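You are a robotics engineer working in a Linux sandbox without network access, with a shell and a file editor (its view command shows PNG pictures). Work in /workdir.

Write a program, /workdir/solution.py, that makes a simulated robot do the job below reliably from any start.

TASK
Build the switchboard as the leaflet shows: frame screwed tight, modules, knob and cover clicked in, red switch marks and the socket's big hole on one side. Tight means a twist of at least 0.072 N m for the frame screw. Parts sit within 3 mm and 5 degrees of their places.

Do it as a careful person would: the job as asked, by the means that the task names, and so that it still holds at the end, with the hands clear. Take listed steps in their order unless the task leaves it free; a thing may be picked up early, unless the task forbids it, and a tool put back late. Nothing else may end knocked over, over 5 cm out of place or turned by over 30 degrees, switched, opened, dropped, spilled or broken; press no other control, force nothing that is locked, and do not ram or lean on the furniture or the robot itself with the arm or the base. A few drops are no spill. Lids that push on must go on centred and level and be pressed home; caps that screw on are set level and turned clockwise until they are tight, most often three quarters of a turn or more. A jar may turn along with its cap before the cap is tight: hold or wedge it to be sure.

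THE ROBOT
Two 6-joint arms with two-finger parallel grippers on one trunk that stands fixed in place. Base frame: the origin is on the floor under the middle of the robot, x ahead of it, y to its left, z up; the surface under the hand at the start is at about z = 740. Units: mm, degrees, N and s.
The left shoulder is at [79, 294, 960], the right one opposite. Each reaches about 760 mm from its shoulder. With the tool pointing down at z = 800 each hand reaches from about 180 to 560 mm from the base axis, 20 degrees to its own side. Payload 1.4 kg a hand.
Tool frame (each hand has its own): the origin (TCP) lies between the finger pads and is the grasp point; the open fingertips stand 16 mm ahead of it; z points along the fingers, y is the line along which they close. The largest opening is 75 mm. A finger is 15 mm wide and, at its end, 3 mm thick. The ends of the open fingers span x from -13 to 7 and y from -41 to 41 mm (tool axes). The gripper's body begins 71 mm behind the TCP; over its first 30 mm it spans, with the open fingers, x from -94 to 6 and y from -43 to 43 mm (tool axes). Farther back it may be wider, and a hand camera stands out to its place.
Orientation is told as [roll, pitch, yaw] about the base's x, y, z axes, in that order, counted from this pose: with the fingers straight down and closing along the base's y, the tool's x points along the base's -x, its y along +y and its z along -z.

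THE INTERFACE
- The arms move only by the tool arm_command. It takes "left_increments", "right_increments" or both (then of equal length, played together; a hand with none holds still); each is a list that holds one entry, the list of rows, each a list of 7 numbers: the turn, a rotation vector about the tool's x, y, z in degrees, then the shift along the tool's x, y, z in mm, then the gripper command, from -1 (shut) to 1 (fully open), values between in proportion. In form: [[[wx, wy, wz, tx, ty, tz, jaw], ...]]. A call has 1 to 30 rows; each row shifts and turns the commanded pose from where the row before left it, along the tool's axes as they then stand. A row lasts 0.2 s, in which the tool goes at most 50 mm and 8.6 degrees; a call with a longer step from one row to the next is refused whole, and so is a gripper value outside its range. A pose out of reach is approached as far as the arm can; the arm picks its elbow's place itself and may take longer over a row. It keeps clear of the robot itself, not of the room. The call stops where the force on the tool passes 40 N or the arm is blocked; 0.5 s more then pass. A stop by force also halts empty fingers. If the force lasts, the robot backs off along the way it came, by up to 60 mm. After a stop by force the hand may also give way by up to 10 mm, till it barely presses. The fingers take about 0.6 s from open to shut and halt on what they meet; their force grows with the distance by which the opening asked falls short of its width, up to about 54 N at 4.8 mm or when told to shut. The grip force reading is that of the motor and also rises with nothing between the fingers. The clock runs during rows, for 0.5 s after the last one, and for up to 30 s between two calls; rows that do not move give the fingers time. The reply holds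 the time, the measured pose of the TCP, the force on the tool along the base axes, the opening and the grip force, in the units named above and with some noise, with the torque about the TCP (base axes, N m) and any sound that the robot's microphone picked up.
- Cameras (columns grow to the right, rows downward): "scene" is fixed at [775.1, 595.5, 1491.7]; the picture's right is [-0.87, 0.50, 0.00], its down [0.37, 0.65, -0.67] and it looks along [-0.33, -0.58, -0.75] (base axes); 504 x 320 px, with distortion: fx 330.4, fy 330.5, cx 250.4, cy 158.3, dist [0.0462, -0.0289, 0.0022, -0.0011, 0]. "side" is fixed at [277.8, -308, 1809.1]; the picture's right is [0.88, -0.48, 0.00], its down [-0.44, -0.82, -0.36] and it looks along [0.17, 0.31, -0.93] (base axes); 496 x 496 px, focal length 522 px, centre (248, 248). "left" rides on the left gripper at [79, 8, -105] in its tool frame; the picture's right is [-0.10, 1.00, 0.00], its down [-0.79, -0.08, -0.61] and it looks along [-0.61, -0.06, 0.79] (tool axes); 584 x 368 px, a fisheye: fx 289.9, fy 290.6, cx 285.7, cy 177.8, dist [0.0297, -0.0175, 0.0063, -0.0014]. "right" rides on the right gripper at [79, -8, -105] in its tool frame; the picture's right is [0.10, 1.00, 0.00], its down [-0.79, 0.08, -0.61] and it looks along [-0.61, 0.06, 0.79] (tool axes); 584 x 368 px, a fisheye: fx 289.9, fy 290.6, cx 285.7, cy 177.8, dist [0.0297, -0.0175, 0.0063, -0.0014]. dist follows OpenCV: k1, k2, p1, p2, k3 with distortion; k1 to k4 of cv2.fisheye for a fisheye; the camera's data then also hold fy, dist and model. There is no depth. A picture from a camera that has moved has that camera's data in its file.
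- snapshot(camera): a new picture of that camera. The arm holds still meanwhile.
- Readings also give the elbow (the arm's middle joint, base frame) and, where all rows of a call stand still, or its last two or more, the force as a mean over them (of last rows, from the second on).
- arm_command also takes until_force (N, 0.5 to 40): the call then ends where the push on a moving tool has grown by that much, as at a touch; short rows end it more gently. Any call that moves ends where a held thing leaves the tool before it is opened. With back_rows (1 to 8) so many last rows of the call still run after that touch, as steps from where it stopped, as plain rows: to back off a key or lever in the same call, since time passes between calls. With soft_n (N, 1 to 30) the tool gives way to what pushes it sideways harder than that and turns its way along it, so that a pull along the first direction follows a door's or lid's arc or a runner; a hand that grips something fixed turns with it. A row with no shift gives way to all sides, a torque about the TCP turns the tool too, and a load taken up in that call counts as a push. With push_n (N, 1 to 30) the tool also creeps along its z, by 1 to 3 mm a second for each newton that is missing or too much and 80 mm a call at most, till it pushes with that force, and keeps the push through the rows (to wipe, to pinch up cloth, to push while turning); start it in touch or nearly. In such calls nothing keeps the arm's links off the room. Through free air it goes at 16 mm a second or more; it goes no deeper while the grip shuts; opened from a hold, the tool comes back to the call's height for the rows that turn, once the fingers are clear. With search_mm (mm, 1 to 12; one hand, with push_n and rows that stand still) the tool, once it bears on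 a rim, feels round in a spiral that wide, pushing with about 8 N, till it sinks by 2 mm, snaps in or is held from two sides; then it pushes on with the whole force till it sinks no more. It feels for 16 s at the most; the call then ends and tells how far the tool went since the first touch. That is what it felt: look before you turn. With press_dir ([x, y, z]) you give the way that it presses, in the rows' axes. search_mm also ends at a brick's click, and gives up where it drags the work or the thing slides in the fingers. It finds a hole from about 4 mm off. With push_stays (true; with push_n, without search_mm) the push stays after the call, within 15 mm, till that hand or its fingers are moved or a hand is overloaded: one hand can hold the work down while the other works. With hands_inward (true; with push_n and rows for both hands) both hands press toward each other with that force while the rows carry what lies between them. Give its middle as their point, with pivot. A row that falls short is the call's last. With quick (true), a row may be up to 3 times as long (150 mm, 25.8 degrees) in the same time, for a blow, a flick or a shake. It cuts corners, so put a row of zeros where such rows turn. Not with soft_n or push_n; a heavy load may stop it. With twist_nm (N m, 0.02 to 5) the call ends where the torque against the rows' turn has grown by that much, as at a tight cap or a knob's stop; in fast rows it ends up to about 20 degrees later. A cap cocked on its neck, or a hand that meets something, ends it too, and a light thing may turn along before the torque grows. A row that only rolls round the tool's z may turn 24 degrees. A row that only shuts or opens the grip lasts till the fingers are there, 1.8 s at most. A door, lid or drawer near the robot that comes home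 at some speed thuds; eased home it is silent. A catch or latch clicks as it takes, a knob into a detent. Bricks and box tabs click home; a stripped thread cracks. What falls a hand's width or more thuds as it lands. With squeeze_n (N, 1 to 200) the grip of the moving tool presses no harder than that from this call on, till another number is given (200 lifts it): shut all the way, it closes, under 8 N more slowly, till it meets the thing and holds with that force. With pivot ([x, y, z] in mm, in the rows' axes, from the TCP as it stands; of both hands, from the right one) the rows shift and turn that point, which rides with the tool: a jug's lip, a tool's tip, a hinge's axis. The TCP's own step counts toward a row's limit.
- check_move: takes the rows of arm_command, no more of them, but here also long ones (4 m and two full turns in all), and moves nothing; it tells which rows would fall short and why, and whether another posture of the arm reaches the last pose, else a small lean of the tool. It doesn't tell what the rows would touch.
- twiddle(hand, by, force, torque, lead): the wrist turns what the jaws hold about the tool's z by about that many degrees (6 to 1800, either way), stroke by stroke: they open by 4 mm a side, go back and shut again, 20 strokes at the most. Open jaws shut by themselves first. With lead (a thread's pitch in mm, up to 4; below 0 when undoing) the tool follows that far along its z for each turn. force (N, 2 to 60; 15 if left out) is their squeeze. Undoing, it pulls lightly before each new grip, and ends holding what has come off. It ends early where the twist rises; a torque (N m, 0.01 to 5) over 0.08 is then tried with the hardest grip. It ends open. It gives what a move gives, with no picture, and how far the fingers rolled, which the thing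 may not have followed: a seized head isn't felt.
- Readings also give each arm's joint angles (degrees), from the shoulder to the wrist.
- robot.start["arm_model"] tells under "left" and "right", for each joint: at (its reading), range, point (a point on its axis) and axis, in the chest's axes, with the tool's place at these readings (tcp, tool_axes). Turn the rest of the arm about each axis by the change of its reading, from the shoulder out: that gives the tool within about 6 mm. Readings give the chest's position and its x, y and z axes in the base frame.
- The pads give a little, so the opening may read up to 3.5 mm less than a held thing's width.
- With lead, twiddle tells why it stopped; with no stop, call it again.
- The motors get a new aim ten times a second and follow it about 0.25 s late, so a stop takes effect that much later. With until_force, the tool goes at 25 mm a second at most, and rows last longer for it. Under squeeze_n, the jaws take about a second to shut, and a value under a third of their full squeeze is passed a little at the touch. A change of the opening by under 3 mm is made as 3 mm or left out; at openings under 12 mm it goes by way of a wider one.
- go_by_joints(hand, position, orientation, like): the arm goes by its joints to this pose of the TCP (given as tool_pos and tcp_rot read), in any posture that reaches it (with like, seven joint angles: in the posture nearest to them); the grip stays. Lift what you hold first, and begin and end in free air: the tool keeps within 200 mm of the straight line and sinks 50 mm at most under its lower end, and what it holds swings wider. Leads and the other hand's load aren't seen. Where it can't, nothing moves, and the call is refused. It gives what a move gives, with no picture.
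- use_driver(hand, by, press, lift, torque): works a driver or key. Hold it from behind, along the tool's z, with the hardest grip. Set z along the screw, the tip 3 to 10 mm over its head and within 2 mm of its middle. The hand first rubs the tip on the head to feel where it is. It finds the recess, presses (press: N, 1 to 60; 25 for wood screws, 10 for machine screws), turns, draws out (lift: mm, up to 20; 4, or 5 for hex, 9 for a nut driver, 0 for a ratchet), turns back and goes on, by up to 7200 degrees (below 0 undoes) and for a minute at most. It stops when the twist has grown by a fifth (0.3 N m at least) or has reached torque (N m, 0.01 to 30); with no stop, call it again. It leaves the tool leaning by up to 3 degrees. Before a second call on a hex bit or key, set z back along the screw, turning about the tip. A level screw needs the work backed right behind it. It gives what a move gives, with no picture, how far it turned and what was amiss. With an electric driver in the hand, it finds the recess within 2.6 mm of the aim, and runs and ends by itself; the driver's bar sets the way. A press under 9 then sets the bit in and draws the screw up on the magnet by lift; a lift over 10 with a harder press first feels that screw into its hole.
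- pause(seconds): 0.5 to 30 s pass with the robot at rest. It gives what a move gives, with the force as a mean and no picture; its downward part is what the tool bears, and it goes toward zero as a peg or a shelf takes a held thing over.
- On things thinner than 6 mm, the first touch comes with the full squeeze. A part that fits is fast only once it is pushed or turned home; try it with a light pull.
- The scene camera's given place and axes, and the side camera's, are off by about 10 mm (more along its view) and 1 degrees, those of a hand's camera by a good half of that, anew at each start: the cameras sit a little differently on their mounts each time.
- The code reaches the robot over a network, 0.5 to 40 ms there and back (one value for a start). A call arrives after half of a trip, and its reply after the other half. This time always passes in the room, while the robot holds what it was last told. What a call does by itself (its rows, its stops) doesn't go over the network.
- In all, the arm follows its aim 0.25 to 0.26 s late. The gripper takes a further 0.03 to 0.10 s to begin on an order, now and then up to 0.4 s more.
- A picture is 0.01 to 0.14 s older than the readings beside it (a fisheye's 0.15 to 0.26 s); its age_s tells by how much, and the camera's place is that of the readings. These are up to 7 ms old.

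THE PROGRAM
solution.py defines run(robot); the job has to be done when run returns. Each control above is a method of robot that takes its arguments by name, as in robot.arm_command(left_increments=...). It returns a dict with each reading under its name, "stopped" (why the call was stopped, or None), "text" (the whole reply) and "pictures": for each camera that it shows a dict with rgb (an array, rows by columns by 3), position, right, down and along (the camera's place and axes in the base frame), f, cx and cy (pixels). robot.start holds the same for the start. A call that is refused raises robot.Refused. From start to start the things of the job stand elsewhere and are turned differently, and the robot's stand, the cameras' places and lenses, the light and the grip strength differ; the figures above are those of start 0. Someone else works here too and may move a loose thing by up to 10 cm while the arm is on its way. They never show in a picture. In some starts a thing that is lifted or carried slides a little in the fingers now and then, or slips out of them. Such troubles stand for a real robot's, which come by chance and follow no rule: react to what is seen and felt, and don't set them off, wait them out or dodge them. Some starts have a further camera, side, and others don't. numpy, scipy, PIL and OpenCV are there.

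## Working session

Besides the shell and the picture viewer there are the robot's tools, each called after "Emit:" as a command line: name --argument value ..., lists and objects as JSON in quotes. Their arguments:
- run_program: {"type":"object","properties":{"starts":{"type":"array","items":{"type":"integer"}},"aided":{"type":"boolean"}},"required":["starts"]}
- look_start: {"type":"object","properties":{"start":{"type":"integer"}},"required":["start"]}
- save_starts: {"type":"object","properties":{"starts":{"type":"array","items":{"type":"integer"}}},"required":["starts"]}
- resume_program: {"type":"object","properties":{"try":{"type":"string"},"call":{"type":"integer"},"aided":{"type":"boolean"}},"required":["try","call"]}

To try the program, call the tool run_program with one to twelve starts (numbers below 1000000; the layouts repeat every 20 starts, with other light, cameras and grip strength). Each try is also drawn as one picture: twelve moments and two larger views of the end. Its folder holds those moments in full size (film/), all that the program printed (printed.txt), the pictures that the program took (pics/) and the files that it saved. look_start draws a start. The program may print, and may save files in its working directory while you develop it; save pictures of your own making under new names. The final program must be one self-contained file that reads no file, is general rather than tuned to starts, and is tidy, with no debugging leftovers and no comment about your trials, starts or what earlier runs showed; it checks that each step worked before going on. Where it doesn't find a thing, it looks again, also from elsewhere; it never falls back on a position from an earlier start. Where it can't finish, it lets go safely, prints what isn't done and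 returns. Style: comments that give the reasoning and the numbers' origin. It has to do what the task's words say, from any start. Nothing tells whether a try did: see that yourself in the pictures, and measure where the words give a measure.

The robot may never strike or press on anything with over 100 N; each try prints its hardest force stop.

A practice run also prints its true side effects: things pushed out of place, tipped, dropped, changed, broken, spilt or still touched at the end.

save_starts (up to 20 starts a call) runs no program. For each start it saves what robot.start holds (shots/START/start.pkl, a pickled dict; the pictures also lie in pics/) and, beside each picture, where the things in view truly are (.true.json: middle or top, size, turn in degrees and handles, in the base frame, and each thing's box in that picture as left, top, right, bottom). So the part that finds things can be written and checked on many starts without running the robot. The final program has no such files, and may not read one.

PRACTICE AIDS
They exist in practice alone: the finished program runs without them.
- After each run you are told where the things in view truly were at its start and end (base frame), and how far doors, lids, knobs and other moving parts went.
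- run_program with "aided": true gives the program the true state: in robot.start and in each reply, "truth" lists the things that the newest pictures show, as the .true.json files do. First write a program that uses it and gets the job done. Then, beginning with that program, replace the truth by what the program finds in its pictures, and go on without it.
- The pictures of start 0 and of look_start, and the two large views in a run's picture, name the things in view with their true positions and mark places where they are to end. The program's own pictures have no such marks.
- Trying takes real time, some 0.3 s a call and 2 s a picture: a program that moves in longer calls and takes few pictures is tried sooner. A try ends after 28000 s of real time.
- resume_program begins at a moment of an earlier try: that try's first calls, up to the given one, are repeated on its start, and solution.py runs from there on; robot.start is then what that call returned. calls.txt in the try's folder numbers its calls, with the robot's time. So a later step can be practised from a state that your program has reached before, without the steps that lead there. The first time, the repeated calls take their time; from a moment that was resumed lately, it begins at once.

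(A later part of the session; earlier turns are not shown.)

```bash
cd /workdir && cat src/70_job.py
```

```text
# ----------------------------------------------------------------------------
# The leaflet's steps
# ----------------------------------------------------------------------------

# The modules in the leaflet's order, and the middles of their slots along the frame.
LAYOUT = [('fuse', 125), ('indicator', 100), ('switch', 75), ('switch', 50), ('switch', 25),
          ('switch', 0), ('bell', -25), ('dimmer', -62.5), ('socket', -112.5)]
CASE_RIM = 40.0
SCREW_DEPTH = 12.5  # a loose screw sinks this far into the frame, and then has 5 mm to go
STROKE = 210.0      # degrees; the wrist rolls 118 each way
STROKES = 16        # at a pitch of 0.8 mm, the 5 mm take eleven
TWIST = 0.09        # N m: a quarter more than tight
FIRM_STROKES = 3    # against slipping pads: the first gains some 20 degrees, the others a few
ATTEMPTS, PRESSES = 4, 3
# The height of what the fingers press on, where it is not a module's cap.
PRESS_HEIGHTS = {'switch': 33.5, 'knob': 14.3, 'cover': COVER_TOP}

ASKEW = spread(0.6, 0.4, 3, 1, 3, 0.5)         # a module that is part way in its slot
SEATED = spread(0.5, 0.5, 0.5, 0.4, 0.4, 0.3)  # a part that has snapped in


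def nearer_way(seat, part):
    """A seat that takes a part either way round, turned as is nearer to the part's pose."""
    return seat @ upright(0, 0, 0, 180 * (abs(between(seat, part)[5]) > 90))


class Turning:
    """The nearer arm at a screw, which it turns by the head.  The screwdriver is too long for
    the arms to stand it on the far screw, and the fingers give twice the twist that is needed."""

    def __init__(self, job, side):
        self.job, self.hole = job, partial(job.hole, side)
        self.screw = min(job.scene.of_kind('screw'), key=lambda s: distance(s.pose, self.hole()))
        self.arm = job.nearer_first(self.screw.pose)[0]
        away = self.hole()[:3, 3] - self.arm.chain.points[0]
        self.middle = np.degrees(np.arctan2(away[1], away[0]))  # the yaw of an unrolled wrist
        self.first, self.last = self.middle + STROKE / 2, self.middle - STROKE / 2
        self.levels = []  # the fingertips' heights where they have met the frame
        for lean in LEANS:
            self.grip = grasp(-1.5, 0, 0, lean)
            if all(self.arm.has_room(self.tool(yaw, 25), 8)
                   for yaw in np.linspace(self.first, self.last, 9)):
                break

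    def tool(self, yaw, z):
        """The tool's pose with the fingertips that far over the hole."""
        return raised(self.hole() @ upright(0, 0, 0, yaw) @ self.grip, z)

    def arc(self, start, end, z, pace=7.8):
        count = int(abs(end - start) / pace) + 2
        return [self.tool(yaw, z) for yaw in np.linspace(start, end, count)]

    def tip_height(self):
        return apply(inverse(self.hole()) @ self.arm.pose, FINGER_TIP)[2]

    def come_down(self):
        """Bring the open fingers beside the head.  Looks from three sides tell first how the
        tool swerves as the wrist rolls."""
        job, arm = self.job, self.arm
        arm.open_to(22)
        job.close_in(arm, lambda: self.tool(self.last, 0), (25,))
        for start, end in (self.last, self.middle), (self.middle, self.first):
            arm.sweep(self.arc(start, end, 25))
            arm.rest()
            job.scene.look(arm)
        job.creep(arm, self.tool(self.first, 0), (12, 6))

    def stroke(self, degrees, pace=7.8, **stop):
        """Take the head, turn it, let go and roll back.  Returns whether the twist rose."""
        job, arm, first = self.job, self.arm, self.first
        for _ in range(3):
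            # The seated head is 4 mm high: the pads ride up off it unless kept on the frame.
            job.creep(arm, self.tool(first, 0), (2, 0.7))
            arm.sweep([self.tool(first, 0)] * 2, push=3)
            self.levels.append(self.tip_height())
            arm.grip(0, squeeze_n=200)
            reply = arm.sweep(self.arc(first, first - degrees, 0, pace), push=3, **stop)
            held = arm.width > 6
            arm.ease()
            arm.grip(22)
            unrolled = self.tool(self.middle, 0)
            now = self.middle + between(unrolled, arm.pose)[3:] @ unrolled[2, :3]
            arm.sweep(self.arc(now, first, 3))
            arm.rest()
            job.scene.loosen([self.screw], spread(0.1, 0.1, 0.7, 0.1, 0.1, 0.1))
            job.look_again(arm)
            if held:
                return 'torque' in (reply['stopped'] or '')
        raise Trouble('the fingers do not get hold of the head')

    def head_gap(self):
        """Feel with the shut fingers how far the head stands over its seat."""
        arm, seated = self.arm, np.median(self.levels) + SCREW_TOP - SCREW_SHANK
        arm.rise(20)
        arm.grip(0)
        self.job.creep(arm, self.tool(self.first, 0), (14, 11, 9, 7, 5.5, 4))
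        arm.sweep([self.tool(self.first, seated)] * 2, push=3)
        gap = self.tip_height() - seated
        arm.ease()
        return gap


class Job(Handling):
    """The steps of the leaflet."""

    waiting = None    # a part that has been set on its place, but has not snapped in yet
    snaps_before = 0  # how many had been heard when it was taken

    def steps(self):
        """What is to be done, in order.  A step that went wrong can be taken again."""
        screws = [('left', 1), ('right', -1)]
        steps = [('finding the parts', self.survey), ('seating the frame', self.seat_frame)]
        for name, side in screws:
            steps += [(f'setting the {name} screw', partial(self.set_screw, side)),
                      (f'starting the {name} screw', partial(self.start_screw, side))]
        steps += [(f'tightening the {name} screw', partial(self.tighten, side))
                  for name, side in screws]
        steps += [(f'fitting the {kind} in slot {number}', partial(self.fit_module, kind, y))
                  for number, (kind, y) in enumerate(LAYOUT, 1)]
        return steps + [('fitting the knob', self.fit_knob), ('fitting the cover', self.fit_cover)]

    def attempt(self, name, step):
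        """Take a step, if need be several times.  Returns whether it is done."""
        for _ in range(ATTEMPTS):
            try:
                step()
                return True
            except (*TROUBLES, self.robot.Refused) as trouble:
                print(f'Trouble with {name}: {trouble}')
            self.recover()
        return False

    def recover(self):
        """Clear the hands; if that goes wrong too, it is tried again from where it got to."""
        for _ in range(ATTEMPTS):
            try:
                return self.clear_hands()
            except (*TROUBLES, self.robot.Refused) as trouble:
                print(f'Trouble with clearing the hands: {trouble}')
        for arm in self.arms:
            if arm.held is not None:
                self.release(arm)

    def on_frame(self, x, y, z):
        """A place on the frame, that far over its top."""
        return self.one('frame').pose @ pose((x, y, FRAME_HEIGHT + z))

    def mount(self, arm, where, covariance):
        """Let go of the held thing, which is expected there, and look at it from above."""
        thing = arm.held
        self.release(arm)
        thing.pose = where
        self.scene.put(thing, covariance)
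        self.built.append(thing)
        self.withdraw(arm)

    # -- the frame and its screws

    def seat_frame(self):
        """Lay the frame on the case's bosses, and see that it lies flat there."""
        frame, case = self.loose('frame'), self.one('case')

        def place(z):
            return nearer_way(case.pose @ pose((0, 0, z)), frame.pose)

        # The fingers go into the slots beside the middle one and close on its two ribs.
        arm, grip = self.choose(self.nearer_first(frame.pose), either_way(-3, 0, 0.5),
                                frame.pose, place(BOSS_TOP))
        self.pick(arm, frame, grip, 27.4)
        self.insert(arm, lambda: place(CASE_RIM))
        self.creep(arm, place(BOSS_TOP) @ inverse(frame.grip), (1, 0))
        self.mount(arm, place(BOSS_TOP), spread(1, 1, 2, 1, 2, 0.4))
        corners = apply(inverse(place(BOSS_TOP)) @ frame.pose, frame.shape.corners)
        if frame.quality < SEEN or np.abs(corners - frame.shape.corners).max() > 3:
            self.built.remove(frame)
            raise Trouble('the frame does not lie flat in the case')

    def hole(self, side):
        """The mouth of a screw hole, turned as the base frame is."""
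        mouth = self.on_frame(0, side * HOLE_Y, 0)
        return mouth @ upright(0, 0, 0, -yaw_of(mouth))

    def set_screw(self, side):
        """Stand a screw in its hole, by its head."""
        # The screws are too small to be searched for, but they stand in a block.
        if len(self.scene.of_kind('screw')) == sum(part.kind == 'screw' for part in self.built):
            block = self.loose('block').pose
            for y in 20, -20:
                self.scene.put(Thing('screw', upright(*apply(block, (0, y, 0)))),
                               spread(1, 1, 0.5, 1, 1, 0.1))
        screw = self.loose('screw')
        arm, grip = self.choose(self.nearer_first(screw.pose),
                                [grasp(-1.5, 0, 14.5, lean) for lean in LEANS],
                                screw.pose, self.hole(side))
        self.pick(arm, screw, grip, 9)
        self.insert(arm, lambda: self.hole(side), 6)
        # Under the frame comes the hole in the case; feeling for it draws the frame in line.
        # Its rim is only 3 mm above its thread, so the screw is felt about wherever it stops.
        self.sink(arm, self.hole(side), SCREW_DEPTH + 2)
        self.mount(arm, raised(self.hole(side), -SCREW_DEPTH), spread(0.5, 0.5, 2, 1, 1, 0.1))

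    def start_screw(self, side):
        """Give a screw its first turn, before anything shakes the frame."""
        turning = Turning(self, side)
        turning.come_down()
        # A screw that has swung in the fingers leans in its hole, clear of the thread.  The pads
        # right it only across their faces, so they take it anew after each quarter turn.
        for _ in range(4):
            turning.stroke(90)
        self.withdraw(turning.arm)

    def tighten(self, side):
        """Turn a screw down until it is tight, and feel that its head lies on the frame."""
        turning = Turning(self, side)
        turning.come_down()
        # Friction in the wrist can feign a stop on twist, so a slow stroke must confirm it.
        for _ in range(STROKES):
            if turning.stroke(STROKE, twist_nm=TWIST) and turning.stroke(45, 3, twist_nm=TWIST):
                break
        # The twist is read from the motors, and may be off by half.  So the pads serve as a
        # clutch: they slip at about 0.14 N m, which is twice tight and does not strip the thread.
        for _ in range(FIRM_STROKES):
            turning.stroke(45, 3)
        gap = turning.head_gap()  # a cocked screw stops too, but higher up
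        turning.screw.pose = raised(self.hole(side), max(gap, 0) - SCREW_SHANK)
        self.scene.put(turning.screw, SEATED)
        self.withdraw(turning.arm)
        if gap > 1.5:
            raise Trouble(f'the head stands {gap:.1f} mm over the frame')

    # -- the push fits

    def fit(self, put, seat, opening):
        """Set a part with put(), and press it with the fingers that far apart until it snaps
        in at seat(part).  An unsnapped part lies only a millimetre high, so the sound tells."""
        if self.waiting is None:
            self.snaps_before = self.snaps
            put()
            self.waiting = self.built[-1]
        part = self.waiting
        for _ in range(PRESSES):
            if self.snaps > self.snaps_before:
                break
            self.check_place(part, seat)
            height = PRESS_HEIGHTS.get(part.kind, CAP_TOP)
            top = apply(inverse(seat(part)) @ part.pose, (0, 0, height))
            arm = self.touch(lambda: seat(part) @ pose(top), opening)
            if norm((seat(part) - part.pose)[:2, 3]) > 2:  # the bevels catch it from 1.5 mm off
                self.drag(arm, (seat(part) - part.pose)[:3, 3])
            self.bear_down(arm)
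            if self.snaps > self.snaps_before:
                part.pose = seat(part)
                self.scene.put(part, SEATED)
            else:
                self.scene.put(part, ASTRAY)
            self.withdraw(arm)
        # A part that sits low and level after more than any catch takes went in unheard.
        off = between(seat(part), part.pose)
        level = part.quality >= SEEN and norm(off[:3]) < 1.5 and norm(off[3:5]) < 2
        if self.snaps == self.snaps_before and not level:
            raise Trouble(f'the {part.kind} does not snap in')
        self.waiting = None

    def check_place(self, part, seat):
        """A part that is not on its place is not pressed, but taken for loose again."""
        seen = part.quality >= SEEN + 0.15 or self.find_again(part)
        off = between(seat(part), part.pose)
        if not seen or norm(off[:2]) > 12 or norm(off[3:]) > 20:
            self.built.remove(part)
            self.waiting = None
            raise Trouble(f'the {part.kind} is not on its place')

    def slot(self, y, module):
        """Where a module's foot belongs.  Marks and big hole all face the frame's +x."""
        seat = self.on_frame(0, y, -CORE_HEIGHT)
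        return seat if module.kind in ('switch', 'socket') else nearer_way(seat, module.pose)

    def find_latches(self, dimmer):
        """The dimmer is nearly square; the ends are told by the brass latches on its core."""
        arm = self.nearer_first(dimmer.pose)[0]
        self.stand_over(arm, *dimmer.pose[:3, 3] + [-25, 0, 85], WIDE_OPEN)
        picture = self.scene.look(arm)
        eye = apply(inverse(dimmer.pose), picture.pose[:3, 3])
        facing = 90 * round(np.degrees(np.arctan2(eye[1], eye[0])) / 90)
        face = dimmer.pose @ upright(0, 0, 0, facing)
        places = [[(22.2, y, z) for z in (5, 6.5, 8)] for y in (0, -8, 8)]
        yellow = log_colour(sample(picture.rgb, picture.project(apply(face, places))))[..., 2]
        latch = yellow[0].max() - yellow[1:].mean() > 0.17  # about 0.4 with a latch, else 0.02
        if dimmer.quality >= SEEN and latch != (facing % 180 == 0):
            dimmer.pose = dimmer.pose @ upright(0, 0, 0, 90)
            self.scene.put(dimmer, STANDING)

    def set_module(self, kind, y):
        """Stand a module in the slot at y."""
        module = self.loose(kind)
        if kind == 'dimmer':
            self.find_latches(module)

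        def rim():
            return raised(self.slot(y, module), CORE_HEIGHT)

        # The fingers hold the cap by its long sides, as the latches are on the ends.
        arm, grip = self.choose(self.nearer_first(module.pose), either_way(-2, 0, 22.5),
                                module.pose, rim())
        self.pick(arm, module, grip, 2 * module.shape.most[1])
        # At a depth of 6 mm the module comes to rest on its latches.
        self.insert(arm, rim, 4)
        self.mount(arm, raised(rim(), -6), ASKEW)

    def fit_module(self, kind, y):
        # Pressed at one point a module wedges like a drawer, so there is a finger near each end.
        self.fit(partial(self.set_module, kind, y), partial(self.slot, y), 32)

    def knob_seat(self, knob):
        """Where the knob's foot belongs.  It has no mark, so it keeps the turn that it had."""
        return upright(*apply(self.one('dimmer').pose, (0, 0, CAP_TOP + 1)), yaw_of(knob.home))

    def set_knob(self):
        """Put the knob half way down the dimmer's shaft."""
        knob = self.loose('knob')

        def rim():
            return raised(self.knob_seat(knob), SHAPES['dimmer'].most[2] - CAP_TOP - 0.5)

        arm, grip = self.choose(self.nearer_first(knob.pose), either_way(-2, 0, 3.5),
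                                knob.pose, rim())
        self.pick(arm, knob, grip, 28)
        self.insert(arm, rim)
        self.sink(arm, rim(), 5)
        self.mount(arm, raised(self.knob_seat(knob), 1.5), spread(0.5, 0.5, 1.5, 1, 1, 0.1))

    def fit_knob(self):
        self.fit(self.set_knob, self.knob_seat, 10)

    def cover_seat(self, cover):
        return nearer_way(self.on_frame(0, 0, 0), cover.pose)

    def set_cover(self):
        """Lay the cover on the case, with the modules in its window."""
        cover = self.loose('cover')
        ends = np.array([(0, side * COVER_END, 0) for side in SIDES])

        def goal():
            return self.cover_seat(cover) @ inverse(cover.grip)

        def beside():
            """How far either end lies beside its place."""
            off = apply(inverse(self.cover_seat(cover)) @ cover.pose, ends) - ends
            return np.abs(off[:, :2]).max()

        # The cover is wider than the jaws, but light enough to be held by a strip at its end.
        grips = [upright(0, 0, 0, yaw) @ grasp(-12, side * COVER_END, 3.5, lean)
                 for lean in LEANS for yaw in (0, 180) for side in SIDES]
        arm, grip = self.choose(self.arms, grips, cover.pose, self.cover_seat(cover))
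        self.pick(arm, cover, grip, 28.3, spread(0.4, 0.3, 0.4, 3, 3, 1))
        # The finger in the window must stay over the modules' caps.  From there the cover
        # drops, so it has to be within the millimetre that its window has to spare.
        drop = CAP_TOP - CORE_HEIGHT + 2.5 - apply(inverse(cover.grip), FINGER_TIP)[2]
        self.close_in(arm, goal, (40, 26, drop + 6))
        for _ in range(3):
            self.creep(arm, goal(), (drop + 3, drop + 1))
            for _ in range(TRIES):
                self.scene.carry_along(arm, arm.pose)
                if beside() < 0.6 or arm.lead > TOUCH:
                    break
                arm.nudge(raised(goal(), drop))
            arm.rest()
            self.scene.look(arm)
            if beside() < 0.8 or arm.lead > TOUCH:
                break
        self.mount(arm, raised(cover.pose, 1 - between(self.cover_seat(cover), cover.pose)[2]),
                   spread(1, 1, 1, 0.4, 1, 0.4))

    def fit_cover(self):
        # The catches are at the middle: the open fingers stand on both long strips there.
        self.fit(self.set_cover, self.cover_seat, 60)


def run(robot):
    """Take the steps in order until one fails; end with both hands empty and clear."""
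    job = Job(robot)
    steps = job.steps()
    try:
        while steps and job.attempt(*steps[0]):
            steps.pop(0)
    finally:
        job.recover()
        for arm in job.arms:
            job.attempt(f'parking the {arm.name} arm', partial(job.park, arm))
        if steps:
            print('Not done: ' + '; '.join(name for name, _ in steps) + '.')
        else:
            print('The switchboard is built.')
```

```bash
cd /workdir && cat src/60_handling.py
```

```text
# ----------------------------------------------------------------------------
# Finding, picking, inserting and pressing
# ----------------------------------------------------------------------------

SMALL_THINGS = {'fuse': 1, 'indicator': 1, 'switch': 4, 'bell': 1, 'dimmer': 1, 'socket': 1,
                'knob': 1, 'block': 1}
LONG_THINGS = {'frame': 1, 'cover': 1}
# Places of the left tool, mirrored for the right one, from which its camera overlooks that
# half of the table, with an opening each: the fingers then hide something else every time.
VIEWS = ((440, 80, 920, 75), (450, 170, 910, 40), (460, 280, 910, 75), (560, 280, 855, 10))
MORE_VIEWS = ((540, 150, 870, 75), (470, 370, 915, 10), (330, 300, 920, 75), (330, 100, 920, 10))
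LEANS = range(0, 55, 5)  # a leaning hand reaches farther: 4 mm a degree
HEADROOM = 42.0  # over the highest part; the arm hangs 13 mm under its aim and dips as it goes
TOUCH = 10.0     # mm of lead: about 3 N more than friction takes
PRESS = 30.0     # N; a push fit takes up to about 25
TRIES = 6

# How far things move unseen, in mm and degrees along and about their own axes.
NUDGED = spread(4, 4, 0, 0, 0, 3)             # a loose thing since it was last seen
GRIPPED = spread(0.4, 0.2, 0.4, 0.7, 3, 0.5)  # about the pads, as they close
LET_GO = spread(1.5, 1.5, 1.5, 2, 2, 2)       # as the pads open
ASTRAY = spread(5, 5, 4, 4, 6, 3)             # a thing that is not seen where it was let go
JOSTLED = spread(0.7, 0.7, 0, 0, 0, 0.2)      # the case has play between its rails


def grasp(x, y, z, lean, yaw=0.0):
    """The tool's pose on a thing, with the middle between the fingertips at that point."""
    axes = hand_axes(lean, yaw)
    return pose(np.array([x, y, z]) - axes @ FINGER_TIP, axes)


def either_way(x, y, z):
    """Grasps for a thing that may lie either way round, the most upright ones first."""
    return [upright(0, 0, 0, yaw) @ grasp(x, y, z, lean) for lean in LEANS for yaw in (0, 180)]


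def distance(first, second):
    return norm(first[:3, 3] - second[:3, 3])


def lowest(arm, tool):
    """The height of the lowest point of the fingers and of what they hold."""
    points = [FINGER_TIP]
    if arm.held is not None:
        points += list(apply(arm.held.grip, arm.held.shape.corners))
    return apply(tool, points)[:, 2].min()


class Handling:
    """What the two arms can do with the things of the scene."""

    def __init__(self, robot):
        self.robot = robot
        self.left, self.right = self.arms = Arm(robot, 'left'), Arm(robot, 'right')
        self.scene = Scene(self.arms)
        self.built = []  # the parts that are in the case

    @property
    def snaps(self):
        return self.left.snaps + self.right.snaps

    def one(self, kind):
        return self.scene.of_kind(kind)[0]

    def nearer_first(self, place):
        """The arms; the nearer one reaches better, is stiffer and presses harder."""
        return sorted(self.arms, key=lambda arm: norm(place[:3, 3] - arm.chain.points[0]))

    # -- getting about

    def travel_height(self):
        tops = [apply(thing.pose, thing.shape.corners)[:, 2].max()
                for thing in self.scene.things if thing.grip is None]
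        return max([BOARD_TOP + 45] + tops) + HEADROOM

    def go(self, arm, goal):
        """Rise, go across, and come down on goal."""
        arm.parked = False
        way = [arm.pose, goal]
        gaps = [self.travel_height() - lowest(arm, tool) for tool in way]
        way = [arm.drawn_in(raised(tool, gap)) for tool, gap in zip(way, gaps) if gap > 3]
        for tool in way + [goal]:
            # A light arm that sticks for a moment is taken for blocked; it gets a second go.
            if arm.move(tool)['stopped'] and arm.move(tool, pace=16)['stopped']:
                raise Trouble(f'the {arm.name} arm was stopped: {arm.reply["stopped"]}')

    def park(self, arm):
        if not arm.parked:
            self.go(arm, pose((300, arm.side * 330, 930), hand_axes(0)))
            arm.parked = True

    def travel(self, arm, goal):
        """Go there with the other arm out of the way."""
        self.park(self.left if arm is self.right else self.right)
        self.go(arm, goal)

    def close_in(self, arm, goal, heights):
        """Come down on a goal, which is asked for anew after a look from each height."""
        self.travel(arm, arm.drawn_in(raised(goal(), heights[0] + 8)))
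        for height in heights:
            arm.nudge(raised(goal(), height))
            arm.rest()
            self.scene.look(arm)

    def creep(self, arm, goal, heights):
        """Come down through these heights over goal; a touch on the way ends it."""
        for height in heights:
            if arm.nudge(raised(goal, height))['stopped'] or arm.lead > TOUCH:
                return

    def look_again(self, arm):
        """Look after the hand has been at the case."""
        self.scene.loosen([self.one('case'), *self.built], JOSTLED)
        return self.scene.look(arm)

    def withdraw(self, arm, height=25):
        arm.rise(height)
        self.look_again(arm)

    # -- finding

    def stand_over(self, arm, x, y, z, opening):
        """Bring the tool there, as upright as the arm's reach allows."""
        lean = next((lean for lean in LEANS
                     if arm.joints_for(pose((x + 15, y, z), hand_axes(lean))) is not None), 35)
        arm.open_to(opening)
        self.travel(arm, arm.drawn_in(pose((x, y, z), hand_axes(lean))))
        arm.rest()

    def survey(self):
        """Look over the board with both hands, and find the things and the cameras' errors."""
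        pictures = []
        for arm in self.right, self.left:
            first = Picture(self.robot.start['pictures'][arm.name])
            first.width, own = self.robot.start[f'{arm.name}_grip_width'], []
            for x, y, z, opening in VIEWS + MORE_VIEWS:
                if len(own) >= len(VIEWS) and self.scene.things:
                    break
                self.stand_over(arm, x, arm.side * y, z, opening)
                picture = arm.picture()
                own.append(picture)
                if len(own) <= 2:
                    arm.mount = fit_mount([first] + own, arm.given_mount)
                    picture.pose, picture.mount = arm.pose @ arm.mount, arm.mount
                if self.scene.things:
                    self.scene.look(arm, picture)
                else:
                    self.scene.search_case(arm, picture)
                if self.scene.things:
                    self.scene.search([picture], SMALL_THINGS)
                    pictures.append(self.scene.look(arm, picture))
        if not self.scene.things:
            raise Trouble('the case is not to be seen')
        self.scene.search(pictures, LONG_THINGS)

    def search(self, wanted, near=None):
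        """Look from one place after another, first near a given one, till nothing is missing."""
        views = [(arm, x, arm.side * y, z, opening) for arm in self.arms
                 for x, y, z, opening in MORE_VIEWS + VIEWS]
        if near is not None:
            x, y = near[:2, 3]
            views.sort(key=lambda view: norm(np.array(view[1:3]) - [x - 40, y]))
        pictures = []
        for view in views:
            if not self.scene.missing(wanted):
                return
            self.stand_over(*view)
            pictures.append(self.scene.look(view[0]))
            self.scene.search(pictures[-3:], wanted)
        if self.scene.missing(wanted):
            raise Trouble(f'not to be seen: {", ".join(self.scene.missing(wanted))}')

    def find_again(self, thing):
        """Look for a thing round the place where it should be.  Returns whether it is seen."""
        expected = thing.pose
        for offset in (-25, 0, 85), (-50, 30, 110), (-50, -30, 110):
            arm = self.nearer_first(expected)[0]
            self.stand_over(arm, *expected[:3, 3] + offset, WIDE_OPEN)
            thing.pose = expected
            self.scene.put(thing, ASTRAY)
            self.scene.look(arm)
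            if thing.quality >= SEEN + 0.1:
                return True
        self.scene.forget(thing)
        return False

    def loose(self, kind):
        """The loose thing of that kind that is nearest to the case."""
        counts = {**SMALL_THINGS, **LONG_THINGS}
        if kind in counts:
            self.search({kind: counts[kind]}, self.scene.last_seen.get(kind))
        things = [thing for thing in self.scene.of_kind(kind) if thing not in self.built]
        if not things:
            raise Trouble(f'no loose {kind} is to be seen')
        return min(things, key=lambda thing: distance(thing.pose, self.one('case').pose))

    # -- picking and placing

    def choose(self, arms, grips, *places):
        """The first grip, and an arm, with which a thing is reached at all these places, with
        room to come down on them from above."""
        for grip in grips:
            for arm in arms:
                if all(arm.has_room(raised(place @ grip, height))
                       for place in places for height in (0, 50)):
                    return arm, grip
        raise Trouble('no arm reaches both the part and its place')

    def pick(self, arm, thing, grip, width, play=GRIPPED):
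        """Take a thing that is that wide at the grip, and see how it sits in the fingers."""
        arm.open_to(width + 15)
        self.scene.loosen([thing], NUDGED * (0.1 if thing.kind == 'screw' else 1))
        self.travel(arm, arm.drawn_in(raised(thing.pose @ grip, 53)))
        for height in 45, 20:
            arm.nudge(raised(thing.pose @ grip, height))
            arm.rest()
            self.scene.look(arm)
            if thing.quality < SEEN:
                self.scene.forget(thing)
                raise Trouble(f'the {thing.kind} is no longer where it was')
        # Now and then the joints stick and then jump by some millimetres.
        for _ in range(3):
            self.creep(arm, thing.pose @ grip, (12, 6, 3, 1, 0))
            off = between(grip, inverse(thing.pose) @ arm.pose)
            if norm(off[:3]) < 3:
                break
            arm.ease()
            arm.rise(22)
            self.scene.look(arm)
        else:
            raise Trouble(f'the fingers do not get to their place on the {thing.kind}')
        arm.grip(0, squeeze_n=200)
        if not width - 4.5 < arm.width < width + 2:
            raise Trouble(f'the fingers closed to {arm.width} mm on the {thing.kind}')
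        # The pads centre the thing between them and turn it square to their faces.
        arm.hold(thing, inverse(moved(grip, off * [1, 0, 1, 0, 1, 0])), play)
        arm.rise(25)
        self.scene.look(arm)

    def release(self, arm, more=10):
        """Stop pushing, and open by that much."""
        thing = arm.held
        arm.ease()
        arm.let_go()
        self.scene.put(thing, LET_GO)
        arm.grip(arm.width + more)

    def feel_around(self, arm, point, reach):
        """Slide a point of the tool over a rim under a light push, in a spiral out and back.
        The tool trails its aim by some millimetres, so it circles less widely than that."""
        middle = arm.pushing(raised(arm.aim, arm.lead - 3), 1.5, point)
        t = np.linspace(0, 1, 60)
        radius, phase = reach * np.sin(np.pi * t) ** 0.7, 2 * np.pi * 7.5 * t
        arm.send([pose((x, y, 0)) @ middle
                  for x, y in zip(radius * np.cos(phase), radius * np.sin(phase))])

    def sink(self, arm, rim, depth, reach=4.5):
        """Lower the held thing, feeling for the way if it meets something.  Returns whether its
        foot has got that deep under rim."""
        goal = rim @ inverse(arm.held.grip)

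        def height():
            return between(rim, arm.pose @ arm.held.grip)[2]

        beyond = -depth - 1.5
        self.creep(arm, goal, [*np.arange(beyond, height() - 2, 1.8)[::-1], beyond])
        if height() > -depth:
            arm.ease()
            arm.nudge(raised(goal, height()))
            self.feel_around(arm, arm.held.grip[:3, 3], reach)
            self.creep(arm, goal, (beyond, beyond))
        return height() < -depth

    def insert(self, arm, rim, depth=3):
        """Bring the held thing's foot that deep into the opening whose mouth is at rim()."""
        thing = arm.held

        def goal():
            return rim() @ inverse(thing.grip)

        self.close_in(arm, goal, (24, 12))
        for attempt in range(TRIES):
            if self.sink(arm, rim(), depth, 4.5 + attempt % 3 * 1.5):
                return
            arm.ease()
            arm.rise(17 + depth)
            arm.nudge(raised(goal(), 11))
            arm.rest()
            self.look_again(arm)
        raise Trouble(f'the {thing.kind} does not go in')

    # -- pressing

    def touch(self, where, opening):
        """Set the two fingertips on where(), that far apart along its x, so that they keep the
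        part level.  Leaning by 15 degrees they lie under the soft wrist, which suits a push."""
        tips = [grasp(0, 0, 0, lean, yaw) for lean in LEANS if lean >= 15 for yaw in (90, -90)]
        arm, tip = self.choose(self.nearer_first(where())[:1], tips, where())
        arm.open_to(opening)
        self.close_in(arm, lambda: where() @ tip, (12,))
        self.creep(arm, where() @ tip, (6, 3, 1, -1))
        return arm

    def drag(self, arm, shift):
        """Draw what lies under the fingertips along by that level shift.  The pads give and
        skid, so they go half as far again."""
        goal = pose(1.5 * shift * [1, 1, 0]) @ arm.pose
        for _ in range(2 * TRIES):
            goal[2, 3] = arm.pose[2, 3] + (arm.lead - TOUCH) / 2
            if norm((goal - arm.pose)[:2, 3]) < 0.7 or arm.nudge(goal)['stopped']:
                break
        arm.ease()

    def bear_down(self, arm):
        """Push straight down with the fingertips until something snaps, and ease off again.
        The push grows only while the part does not yield."""
        start = raised(arm.aim, max(0.0, arm.lead - 3))
        first, snaps = apply(arm.pose, FINGER_TIP), self.snaps
        force, gone = 4.0, np.zeros(3)
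        while force <= PRESS and self.snaps == snaps and gone[2] > -30:
            # The aim follows the tool as it sinks, and counters its drift to the side.
            aim = arm.pushing(pose(gone * [-1, -1, 1] - [0, 0, 1]) @ start, force, FINGER_TIP)
            if arm.send(arm.line(arm.aim, aim, 8) + [aim])['stopped']:
                return
            before, gone = gone, apply(arm.pose, FINGER_TIP) - first
            force += 2.6 * (before[2] - gone[2] < 2)
        arm.send(arm.line(arm.aim, raised(start, gone[2] + 0.1 * force), 16))

    # -- when a step has gone wrong

    def put_back(self, arm):
        """Return the held thing to where it was picked up."""
        thing = arm.held
        self.close_in(arm, lambda: thing.home @ inverse(thing.grip), (30, 18))
        if thing.kind == 'screw':  # it stands in a hole of the block
            self.insert(arm, lambda: raised(thing.home, SHAPES['block'].most[2]))
        self.creep(arm, thing.home @ inverse(thing.grip), (12, 8, 5, 3, 1.5, 0))
        self.release(arm)

    def clear_hands(self):
        """Leave both hands empty and in free air."""
        for arm in self.arms:
            if arm.held is not None and arm.has_lost():
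                self.scene.forget(arm.let_go())
            if arm.held is not None:
                arm.ease()
                arm.rise(20)
                self.put_back(arm)
            if not arm.parked:
                arm.ease()
                arm.grip(min(WIDE_OPEN, arm.width + 10))
                arm.rise(30)
```

```bash
cd /workdir && cat src/20_shapes.py; ls runs/065_start209 runs/065_start209/dbg | head -40; cat dev/shim.py
```

```text
# ----------------------------------------------------------------------------
# The things, as boxes and upright cylinders
# ----------------------------------------------------------------------------

# Typical colours in neutral light.  Only the sense of their differences counts.
COLOURS = {
    'board': (122, 110, 102), 'teal': (102, 160, 155), 'dark': (72, 68, 70),
    'white': (245, 232, 225), 'grey': (150, 145, 145), 'red': (219, 60, 50),
    'yellow': (255, 200, 58), 'wood': (175, 132, 88), 'hole': (25, 25, 25),
    'steel': (150, 145, 135), 'core': (75, 68, 66),
}
MATERIALS = list(COLOURS)
PALETTE = np.array(list(COLOURS.values()), float)
STEEL = MATERIALS.index('steel')  # mirrors its surroundings: may look bright or dark
BEVELLED = MATERIALS.index('teal')  # case and cover have no sharp edges
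# Brightness, red against green, and yellow against blue.
OPPONENTS = np.array([[0.35, 0.45, 0.2], [1, -1, 0], [0.4, 0.4, -0.8]], np.float32)
TOP, ROUND = 2, 3  # kinds of face; 0 and 1 look along x and y


def shaded(material, face):
    """The expected colours; the light comes from above, so sides are dimmer."""
    return PALETTE[material] * np.where(face == TOP, 1, 0.6)[..., None]


class Shape:
    """A rigid thing.  Its origin is in the middle of its foot, z points up.

    boxes: (material, middle x, middle y, size x, size y, bottom, top)
    cylinders: (material, middle x, middle y, diameter, bottom, top)
    """

    def __init__(self, boxes=(), cylinders=(), pitch=1.0):
        box = np.array([b[1:] for b in boxes], float).reshape(-1, 6)
        self.low = np.c_[box[:, :2] - box[:, 2:4] / 2, box[:, 4]]
        self.high = np.c_[box[:, :2] + box[:, 2:4] / 2, box[:, 5]]
        rod = np.array([c[1:] for c in cylinders], float).reshape(-1, 5) * [1, 1, 0.5, 1, 1]
        self.rods = rod
        self.material = np.array([MATERIALS.index(p[0]) for p in [*boxes, *cylinders]])
        self.least = np.r_[self.low, np.c_[rod[:, :2] - rod[:, 2:3], rod[:, 3]]].min(0)
        self.most = np.r_[self.high, np.c_[rod[:, :2] + rod[:, 2:3], rod[:, 4]]].max(0)
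        self.corners = np.array(list(product(*zip(self.least, self.most))))
        self.pitch = pitch  # distance between the points along an edge
        edges = [*self._box_edges(), *self._rims()]
        self.points = np.vstack([points for points, _ in edges])
        self.tangents = np.vstack([tangents for _, tangents in edges])

    def _box_edges(self):
        axis = np.eye(3)
        for low, high, material in zip(self.low, self.high, self.material):
            for along in range(3):
                i, j = (along + 1) % 3, (along + 2) % 3
                places = np.arange(low[along] + 1, high[along] - 0.5, self.pitch)
                for side_i, side_j in ((0, 0), (0, 1), (1, 0), (1, 1)):
                    points = np.zeros((len(places), 3))
                    points[:, along] = places
                    points[:, i], points[:, j] = (low, high)[side_i][i], (low, high)[side_j][j]
                    out_i, out_j = (side_i - 0.5) * 0.1 * axis[i], (side_j - 0.5) * 0.1 * axis[j]
                    a, b, c = (self.inside(points + d)
                               for d in (out_i - out_j, out_j - out_i, out_i + out_j))
                    # Where two boxes join flush, or inside the solid, there is no edge.
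                    flush = (c < 0) & (np.maximum(a, b) == material) & (np.minimum(a, b) < 0)
                    buried = (a >= 0) & (b >= 0) & (c >= 0)
                    points = points[~flush & ~buried]
                    yield points, np.tile(axis[along], (len(points), 1))

    def _rims(self):
        for x, y, radius, bottom, top in self.rods:
            count = max(16, int(2 * np.pi * radius / self.pitch))
            t = np.linspace(0, 2 * np.pi, count, endpoint=False)
            for z in (top, bottom) if top - bottom > 0.5 else (top,):
                yield (np.c_[x + radius * np.cos(t), y + radius * np.sin(t), 0 * t + z],
                       np.c_[-np.sin(t), np.cos(t), 0 * t])

    def inside(self, points):
        """The material at each point, or -1."""
        rod, z = self.rods, points[:, 2:]
        in_box = ((points[:, None] > self.low) & (points[:, None] < self.high)).all(2)
        in_rod = np.linalg.norm(points[:, None, :2] - rod[:, :2], axis=2) < rod[:, 2]
        hits = np.c_[in_box, in_rod & (z > rod[:, 3]) & (z < rod[:, 4])]
        return np.where(hits.any(1), self.material[hits.argmax(1)], -1)

    def edges(self, eye):
        """Edge points and their directions, with the cylinders' outlines from that eye."""
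        points, tangents = [self.points], [self.tangents]
        for x, y, radius, bottom, top in self.rods:
            away = eye[:2] - [x, y]
            z = np.arange(bottom + 0.7, top - 0.5, self.pitch)
            for side in (-1, 1) if norm(away) > radius else ():
                t = np.arctan2(away[1], away[0]) + side * np.arccos(radius / norm(away)) + 0 * z
                points.append(np.c_[x + radius * np.cos(t), y + radius * np.sin(t), z])
                tangents.append(np.tile([0, 0, 1.0], (len(z), 1)))
        return np.vstack(points), np.vstack(tangents)

    def hit(self, eye, rays):
        """For each ray: the distance to the first face met, its material and its kind."""
        distance = np.full(len(rays), np.inf)
        material, face = np.zeros((2, len(rays)), int)
        slope = 1 / np.where(np.abs(rays) < 1e-9, 1e-9, rays)
        a, b = (self.least - eye) * slope, (self.most - eye) * slope
        leave = np.maximum(a, b).min(1)
        near = np.flatnonzero((np.minimum(a, b).max(1) <= leave) & (leave > 0))
        if not len(near):
            return distance, material, face
        rays, slope = rays[near], slope[near]
        a, b = (self.low - eye) * slope[:, None], (self.high - eye) * slope[:, None]
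        enter, leave = np.minimum(a, b).max(2), np.maximum(a, b).min(2)
        faces = np.minimum(a, b).argmax(2)
        if len(self.rods):
            rod = self.rods
            offset = eye[:2] - rod[:, :2]
            square = (rays[:, :2] ** 2).sum(1)[:, None] + 1e-12
            middle = -rays[:, :2] @ offset.T / square
            half = middle ** 2 - ((offset ** 2).sum(1) - rod[:, 2] ** 2) / square
            half = np.sign(half) * np.sqrt(np.abs(half))
            a, b = (rod[:, 3] - eye[2]) * slope[:, 2:], (rod[:, 4] - eye[2]) * slope[:, 2:]
            enter = np.c_[enter, np.maximum(middle - half, np.minimum(a, b))]
            leave = np.c_[leave, np.minimum(middle + half, np.maximum(a, b))]
            faces = np.c_[faces, np.where(np.minimum(a, b) > middle - half, TOP, ROUND)]
        enter = np.where((enter <= leave) & (enter > 0), enter, np.inf)
        first = np.arange(len(near)), enter.argmin(1)
        distance[near], face[near] = enter[first], faces[first]
        material[near] = self.material[first[1]]
        return distance, material, face


# The sizes below were measured by fitting these shapes to hand camera pictures.
# Case, frame and cover have their length along y; the narrow slots lie toward +y.
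SIDES = (-1, 1)
HOLE_Y = 147.5      # the screw holes, from the middle
BOSS_TOP = 34.0     # the frame rests on bosses and corner pads of this height
FRAME_HEIGHT = 9.6
CORE_HEIGHT = 20.0  # a module's core goes through its slot; its cap rests on the frame
CAP_TOP = 30.0
SCREW_SHANK, SCREW_TOP = 17.5, 21.5
COVER_TOP, COVER_END = 10.7, 151.85  # the middle of the strips at the window's ends
RIBS = [112.5 - 25 * k for k in range(7)] + [-87.5]


def module(material, width=24, boxes=(), cylinders=()):
    return Shape([('core', 0, 0, 43.6, width - 2.2, 0, CORE_HEIGHT),
                  (material, 0, 0, 50, width, CORE_HEIGHT, CAP_TOP), *boxes], cylinders)


SHAPES = {
    'case': Shape(
        [('teal', 0, 0, 71, 323, 0, 3)]
        + [('teal', s * 34, 0, 4, 324, 0, 38) for s in SIDES]
        + [('teal', s * 35, 0, 2, 324, 38, 40) for s in SIDES]
        + [('teal', 0, s * 160, 71, 4, 0, 38) for s in SIDES]
        + [('teal', 0, s * 161, 71, 2, 38, 40) for s in SIDES]
        + [('teal', s * 28, t * 150.5, 12, 19, 0, BOSS_TOP) for s in SIDES for t in SIDES],
        [('teal', 0, s * HOLE_Y, 16, 0, BOSS_TOP) for s in SIDES]
        + [('hole', 0, s * HOLE_Y, 5, BOSS_TOP, BOSS_TOP + 0.05) for s in SIDES], 1.5),
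    'rails': Shape(
        [('wood', s * 41, 0, 8, 230, 0, 7.3) for s in SIDES]
        + [('wood', 0, s * 166.7, 51, 8, 0, 7.3) for s in SIDES], pitch=2),
    'frame': Shape(
        [('dark', s * 26.65, 0, 8.7, 314, 0, FRAME_HEIGHT) for s in SIDES]
        + [('dark', 0, s * 146.65, 62, 20.7, 0, FRAME_HEIGHT) for s in SIDES]
        + [('dark', 0, y, 46, 2.4, 0, FRAME_HEIGHT) for y in RIBS],
        [('hole', 0, s * HOLE_Y, 5.6, FRAME_HEIGHT, FRAME_HEIGHT + 0.05) for s in SIDES], 1.5),
    'cover': Shape(  # a plate with a window, on a skirt
        [('teal', s * 38, 0, 4, 332, 0, 7.8) for s in SIDES]
        + [('teal', 0, s * 164, 79, 4, 0, 7.8) for s in SIDES]
        + [('teal', s * 31.6, 0, 10.8, 332, 7.5, COVER_TOP) for s in SIDES]
        + [('teal', 0, s * COVER_END, 74, 28.3, 7.5, COVER_TOP) for s in SIDES], pitch=1.5),
    'fuse': module('dark', cylinders=[('dark', 0, 0, 15.4, CAP_TOP, 33)]),
    'indicator': module('red', cylinders=[('red', 0, 0, 15.4, CAP_TOP, 32.3)]),
    'bell': module('yellow', cylinders=[('yellow', 0, 0, 15.4, CAP_TOP, 33)]),
    # The red mark and the big hole lie toward +x.
    'switch': module('white', boxes=[('white', 0, 0, 40.5, 19, CAP_TOP, 33.5),
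                                     ('red', 15.3, 0, 5.5, 14, 33.5, 33.6)]),
    'socket': module('white', 49, cylinders=[
        ('hole', x, y, diameter, CAP_TOP, CAP_TOP + 0.05)
        for x, y, diameter in ((12.5, 0, 8.5), (-8.8, 10.5, 6), (-8.8, -10.5, 6))]),
    'dimmer': module('grey', 49, cylinders=[('steel', 0, 0, 6, CAP_TOP, 40)]),
    'knob': Shape(cylinders=[('white', 0, 0, 28, 0, 14.3)]),
    'screw': Shape(cylinders=[('steel', 0, 0, 5, 0, SCREW_SHANK),
                              ('steel', 0, 0, 9, SCREW_SHANK, SCREW_TOP)], pitch=0.6),
    'block': Shape([('wood', 0, 0, 24, 64, 0, 7.4)]),
}

# The hand, measured likewise.  A finger's points are given along the tool's x, outward
# from its pad, and along the tool's z.
FINGER_TIP = np.array([4.6, 0.0, 17.0])  # lowest when the tool stands or leans forward
FINGER_OUTLINE = np.array([(-49.8, 2.15, -35.1), (-6.9, -0.35, 12.7), (4.6, 0.55, 17.0),
                           (6.9, 2.4, 14.6), (6.55, 7.46, -12.1), (6.55, 23.4, -50.3)])
# Hulls, a millimetre too large, of what the hand hides from its camera.
FINGER_HULLS = [ConvexHull(points).equations for points in (
    [(8, -0.8, 17.5), (8, 3.6, 16.5), (-8.5, -0.8, 14), (-8.5, 3.6, 14),
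     (8, 8.8, -12), (8, -0.8, -12), (-30, 8.8, -12), (-30, -0.8, -12)],
    [(8, 8.8, -12), (8, -0.8, -12), (-30, 8.8, -12), (-30, -0.8, -12), (8, 25, -50),
     (8, 27, -72), (8, -0.8, -72), (-84, 1, -72), (-84, 27, -72), (-64, 25, -50)])]
PALM_HULL = ConvexHull([(x, y, z) for x in (9, -94) for y in (-52, 52)
                        for z in (-62.5, -100)]).equations


def hand_hit(tool, width, eye, rays):
    """For each ray the distance to the hand."""
    eye, rays = apply(inverse(tool), eye), rays @ tool[:3, :3]
    distance = np.full(len(rays), np.inf)
    pieces = [(hull, side, width / 2) for hull in FINGER_HULLS for side in SIDES]
    for hull, side, outward in pieces + [(PALM_HULL, 1, 0)]:
        mirror = np.array([1, side, 1])
        rate = (rays * mirror) @ hull[:, :3].T
        gap = hull[:, :3] @ (eye * mirror - [0, outward, 0]) + hull[:, 3]
        at = -gap / np.where(np.abs(rate) < 1e-9, 1e-9, rate)
        enter = np.where(rate < 0, at, -np.inf).max(1)
        leave = np.where(rate > 0, at, np.inf).min(1)
        distance = np.where((enter <= leave) & (enter > 0), np.minimum(distance, enter), distance)
    return distance


runs/065_start209:
calls.txt
dbg
end.ck
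film
film.png
k00.ck
log.txt
pics
printed.txt
solution.py

runs/065_start209/dbg:
0004.pkl
0007.pkl
0010.pkl
0013.pkl
0017.pkl
0020.pkl
0023.pkl
0026.pkl

# ---- dev shim: logging, overlays, checkpoints -------------------------------------------
import os, pickle, sys, io, time, traceback
np.set_printoptions(precision=1, suppress=True, linewidth=220)
LOG = open('log.txt', 'w'); os.makedirs('dbg', exist_ok=True)
def log(*a): print(*a, file=LOG, flush=True)
class Spy:
    def __init__(s, robot): s.r=robot; s.start=robot.start; s.Refused=robot.Refused; s.n=0; s.truth=None; s.t=0
    def __getattr__(s, name):
        f=getattr(s.r,name)
        def g(**kw):
            s.n+=1; r=f(**kw); s.last=r; s.t=r.get('time_s',s.t)
            if r.get('truth'): s.truth=r['truth']
            if name not in ('arm_command','snapshot'): log(s.n,name,kw,'->',' | '.join(l for l in r['text'].split('\n') if not l.startswith(('left','right','chest'))))
            elif name=='snapshot':
                if 'heard' in r['text']: log(s.n,'   TEXT(snapshot)',[l for l in r['text'].split('\n') if 'heard' in l])
            else:
                ex=[l for l in r['text'].split('\n') if l and not l.startswith(('left','right','chest','time_s','truth','stops so far')) ]
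                if ex: log(s.n,'   TEXT',' | '.join(ex)[:400])
            return r
        return g
def true_of(spy,thing):
    tr=spy.truth; tr=tr.get('things',tr) if isinstance(tr,dict) else tr or []
    c=[t for t in tr if thing.kind in t['name'].split() and not(thing.kind=='dimmer' and 'knob' in t['name']) and not (thing.kind=='frame' and 'screw' in t['name'])]
    if c:
        P=rel(JOB.scene,thing.pose)@pose((0,0,thing.shape.most[2]/2))
        t=min(c,key=lambda t:norm(np.array(t['centre'])-P[:3,3])); return f"true {t['centre']} yaw {t['yaw']} tilt {t['tilt']} z {t['foot_top_z']}"
    return ''
def rel(scene,T):
    "pose in the true world's frame, by way of the case"
    c=scene.of_kind('case'); T=(upright(470,-75,748)@inverse(c[0].pose) if c else np.eye(4))@T
    return T
def show(T): return f'{T[:3,3]}{angles(T[:3,:3])}'
_send,_nudge,_look=Arm.send,Arm.nudge,Scene.look
def send(self,aims,**o):
    sent=aims[-1]
    try: return _send(self,aims,**o)
    finally:
        r=self.reply; T=rel(JOB.scene,self.pose); miss=''
        if getattr(self,'_goal',None) is not None:
            G=self._goal; P=self.pose; miss=f'miss {P[:3,3]-G[:3,3]}{angles(P[:3,:3]@G[:3,:3].T)}'; self._goal=None
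        log(self.robot.n,self.name[0],len(aims),f'tip {apply(T,FINGER_TIP)} lag {sent[:3,3]-self.reading[:3,3]} F {np.array(r[self.name+"_force"])} Tz {r[self.name+"_wrist_torque"][2]} w {self.width} g {r[self.name+"_finger_force"]}',miss,o or '',sys._getframe(1).f_code.co_name+'<'+sys._getframe(2).f_code.co_name+'<'+sys._getframe(3).f_code.co_name)
def nudge(self,goal,*a,**o): self._goal=goal; return _nudge(self,goal,*a,**o)
def look(self,arm,picture=None):
    b=arm.pose; old={t:t.pose for t in self.things}; g=arm.held.grip if arm.held else None
    P=_look(self,arm,picture); n=arm.robot.n
    log(n,'LOOK',arm.name,between(b,arm.pose),' '.join(f'{t.kind[:3]}:{t.quality:.1f}' for t in self.things if t.quality>0))
    for t in self.things:
        if t is arm.held: log('     held',t.kind,'%.2f'%t.quality,'dgrip',between(g,t.grip),show(rel(self,t.pose)),true_of(arm.robot,t))
        elif t.grip is None and (norm(between(old[t],t.pose)[:5])>0.8 or (JOB.built and t is JOB.built[-1] and t.quality>0 and t.kind!="frame")): log('     moved',t.kind,'%.2f'%t.quality,between(old[t],t.pose),show(rel(self,t.pose)),true_of(arm.robot,t))
    keep={k:v for k,v in P.__dict__.items() if k not in('image','soft','rgb')}
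    keep['jpg']=cv2.imencode('.png',P.rgb)[1]
    pickle.dump((keep,[(t.kind,t.pose) for t in self.things]),open(f'dbg/{n:04d}.pkl','wb'))
    return P
Arm.send,Arm.nudge,Scene.look=send,nudge,look
class _P(pickle.Pickler):
    def persistent_id(s,o):
        if isinstance(o,Spy): return ('spy',0)
        if isinstance(o,Shape): return ('shape',[k for k,v in SHAPES.items() if v is o][0])
        if isinstance(o,type) and o.__name__ in ('Job','Arm','Scene','Thing','Chain','Picture') : return ('class',o.__name__)
def checkpoint(name):
    for a in JOB.arms: a.reply={k:v for k,v in a.reply.items() if k not in('pictures','truth')}
    _P(open(f'{name}.ck','wb')).dump((JOB,JOB.robot.n)); log('CHECKPOINT',name,JOB.robot.n,'t',JOB.robot.t)
def restore(spy,path):
    class U(pickle.Unpickler):
        def persistent_load(s,p): return spy if p[0]=='spy' else SHAPES[p[1]] if p[0]=='shape' else globals()[p[1]]
    job,spy.n=U(open(path,'rb')).load(); return job
_print=print
def print(*a,**k):
    if 'file' not in k:
        log(JOB.robot.n,'PRINT',*a); _print(JOB.robot.n,*a,**k)
        if sys.exc_info()[0] not in (None,Trouble): log(traceback.format_exc())
    else: _print(*a,**k)
def all_steps(job,first=0,last=99):
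    "the job's own steps, with a checkpoint before each"
    for k,(name,step) in enumerate(job.steps()):
        if first<=k<=last:
            checkpoint(f'k{k:02d}'); log(job.robot.n,'STEP',k,name)
            if not job.attempt(name,step): print('GAVE UP',k,name); break
    checkpoint('end')
def finish(job):
    job.recover()
    for arm in job.arms: job.park(arm)
def run(robot):
    global JOB
    spy=Spy(robot); t0=time.time()
    JOB=restore(spy,'/workdir/runs/'+RESUME) if RESUME else Job(spy)
    try: steps(JOB)
    except Exception: s=traceback.format_exc(); log(s); print(s[-500:])
    print('real %.0f s'%(time.time()-t0))
```

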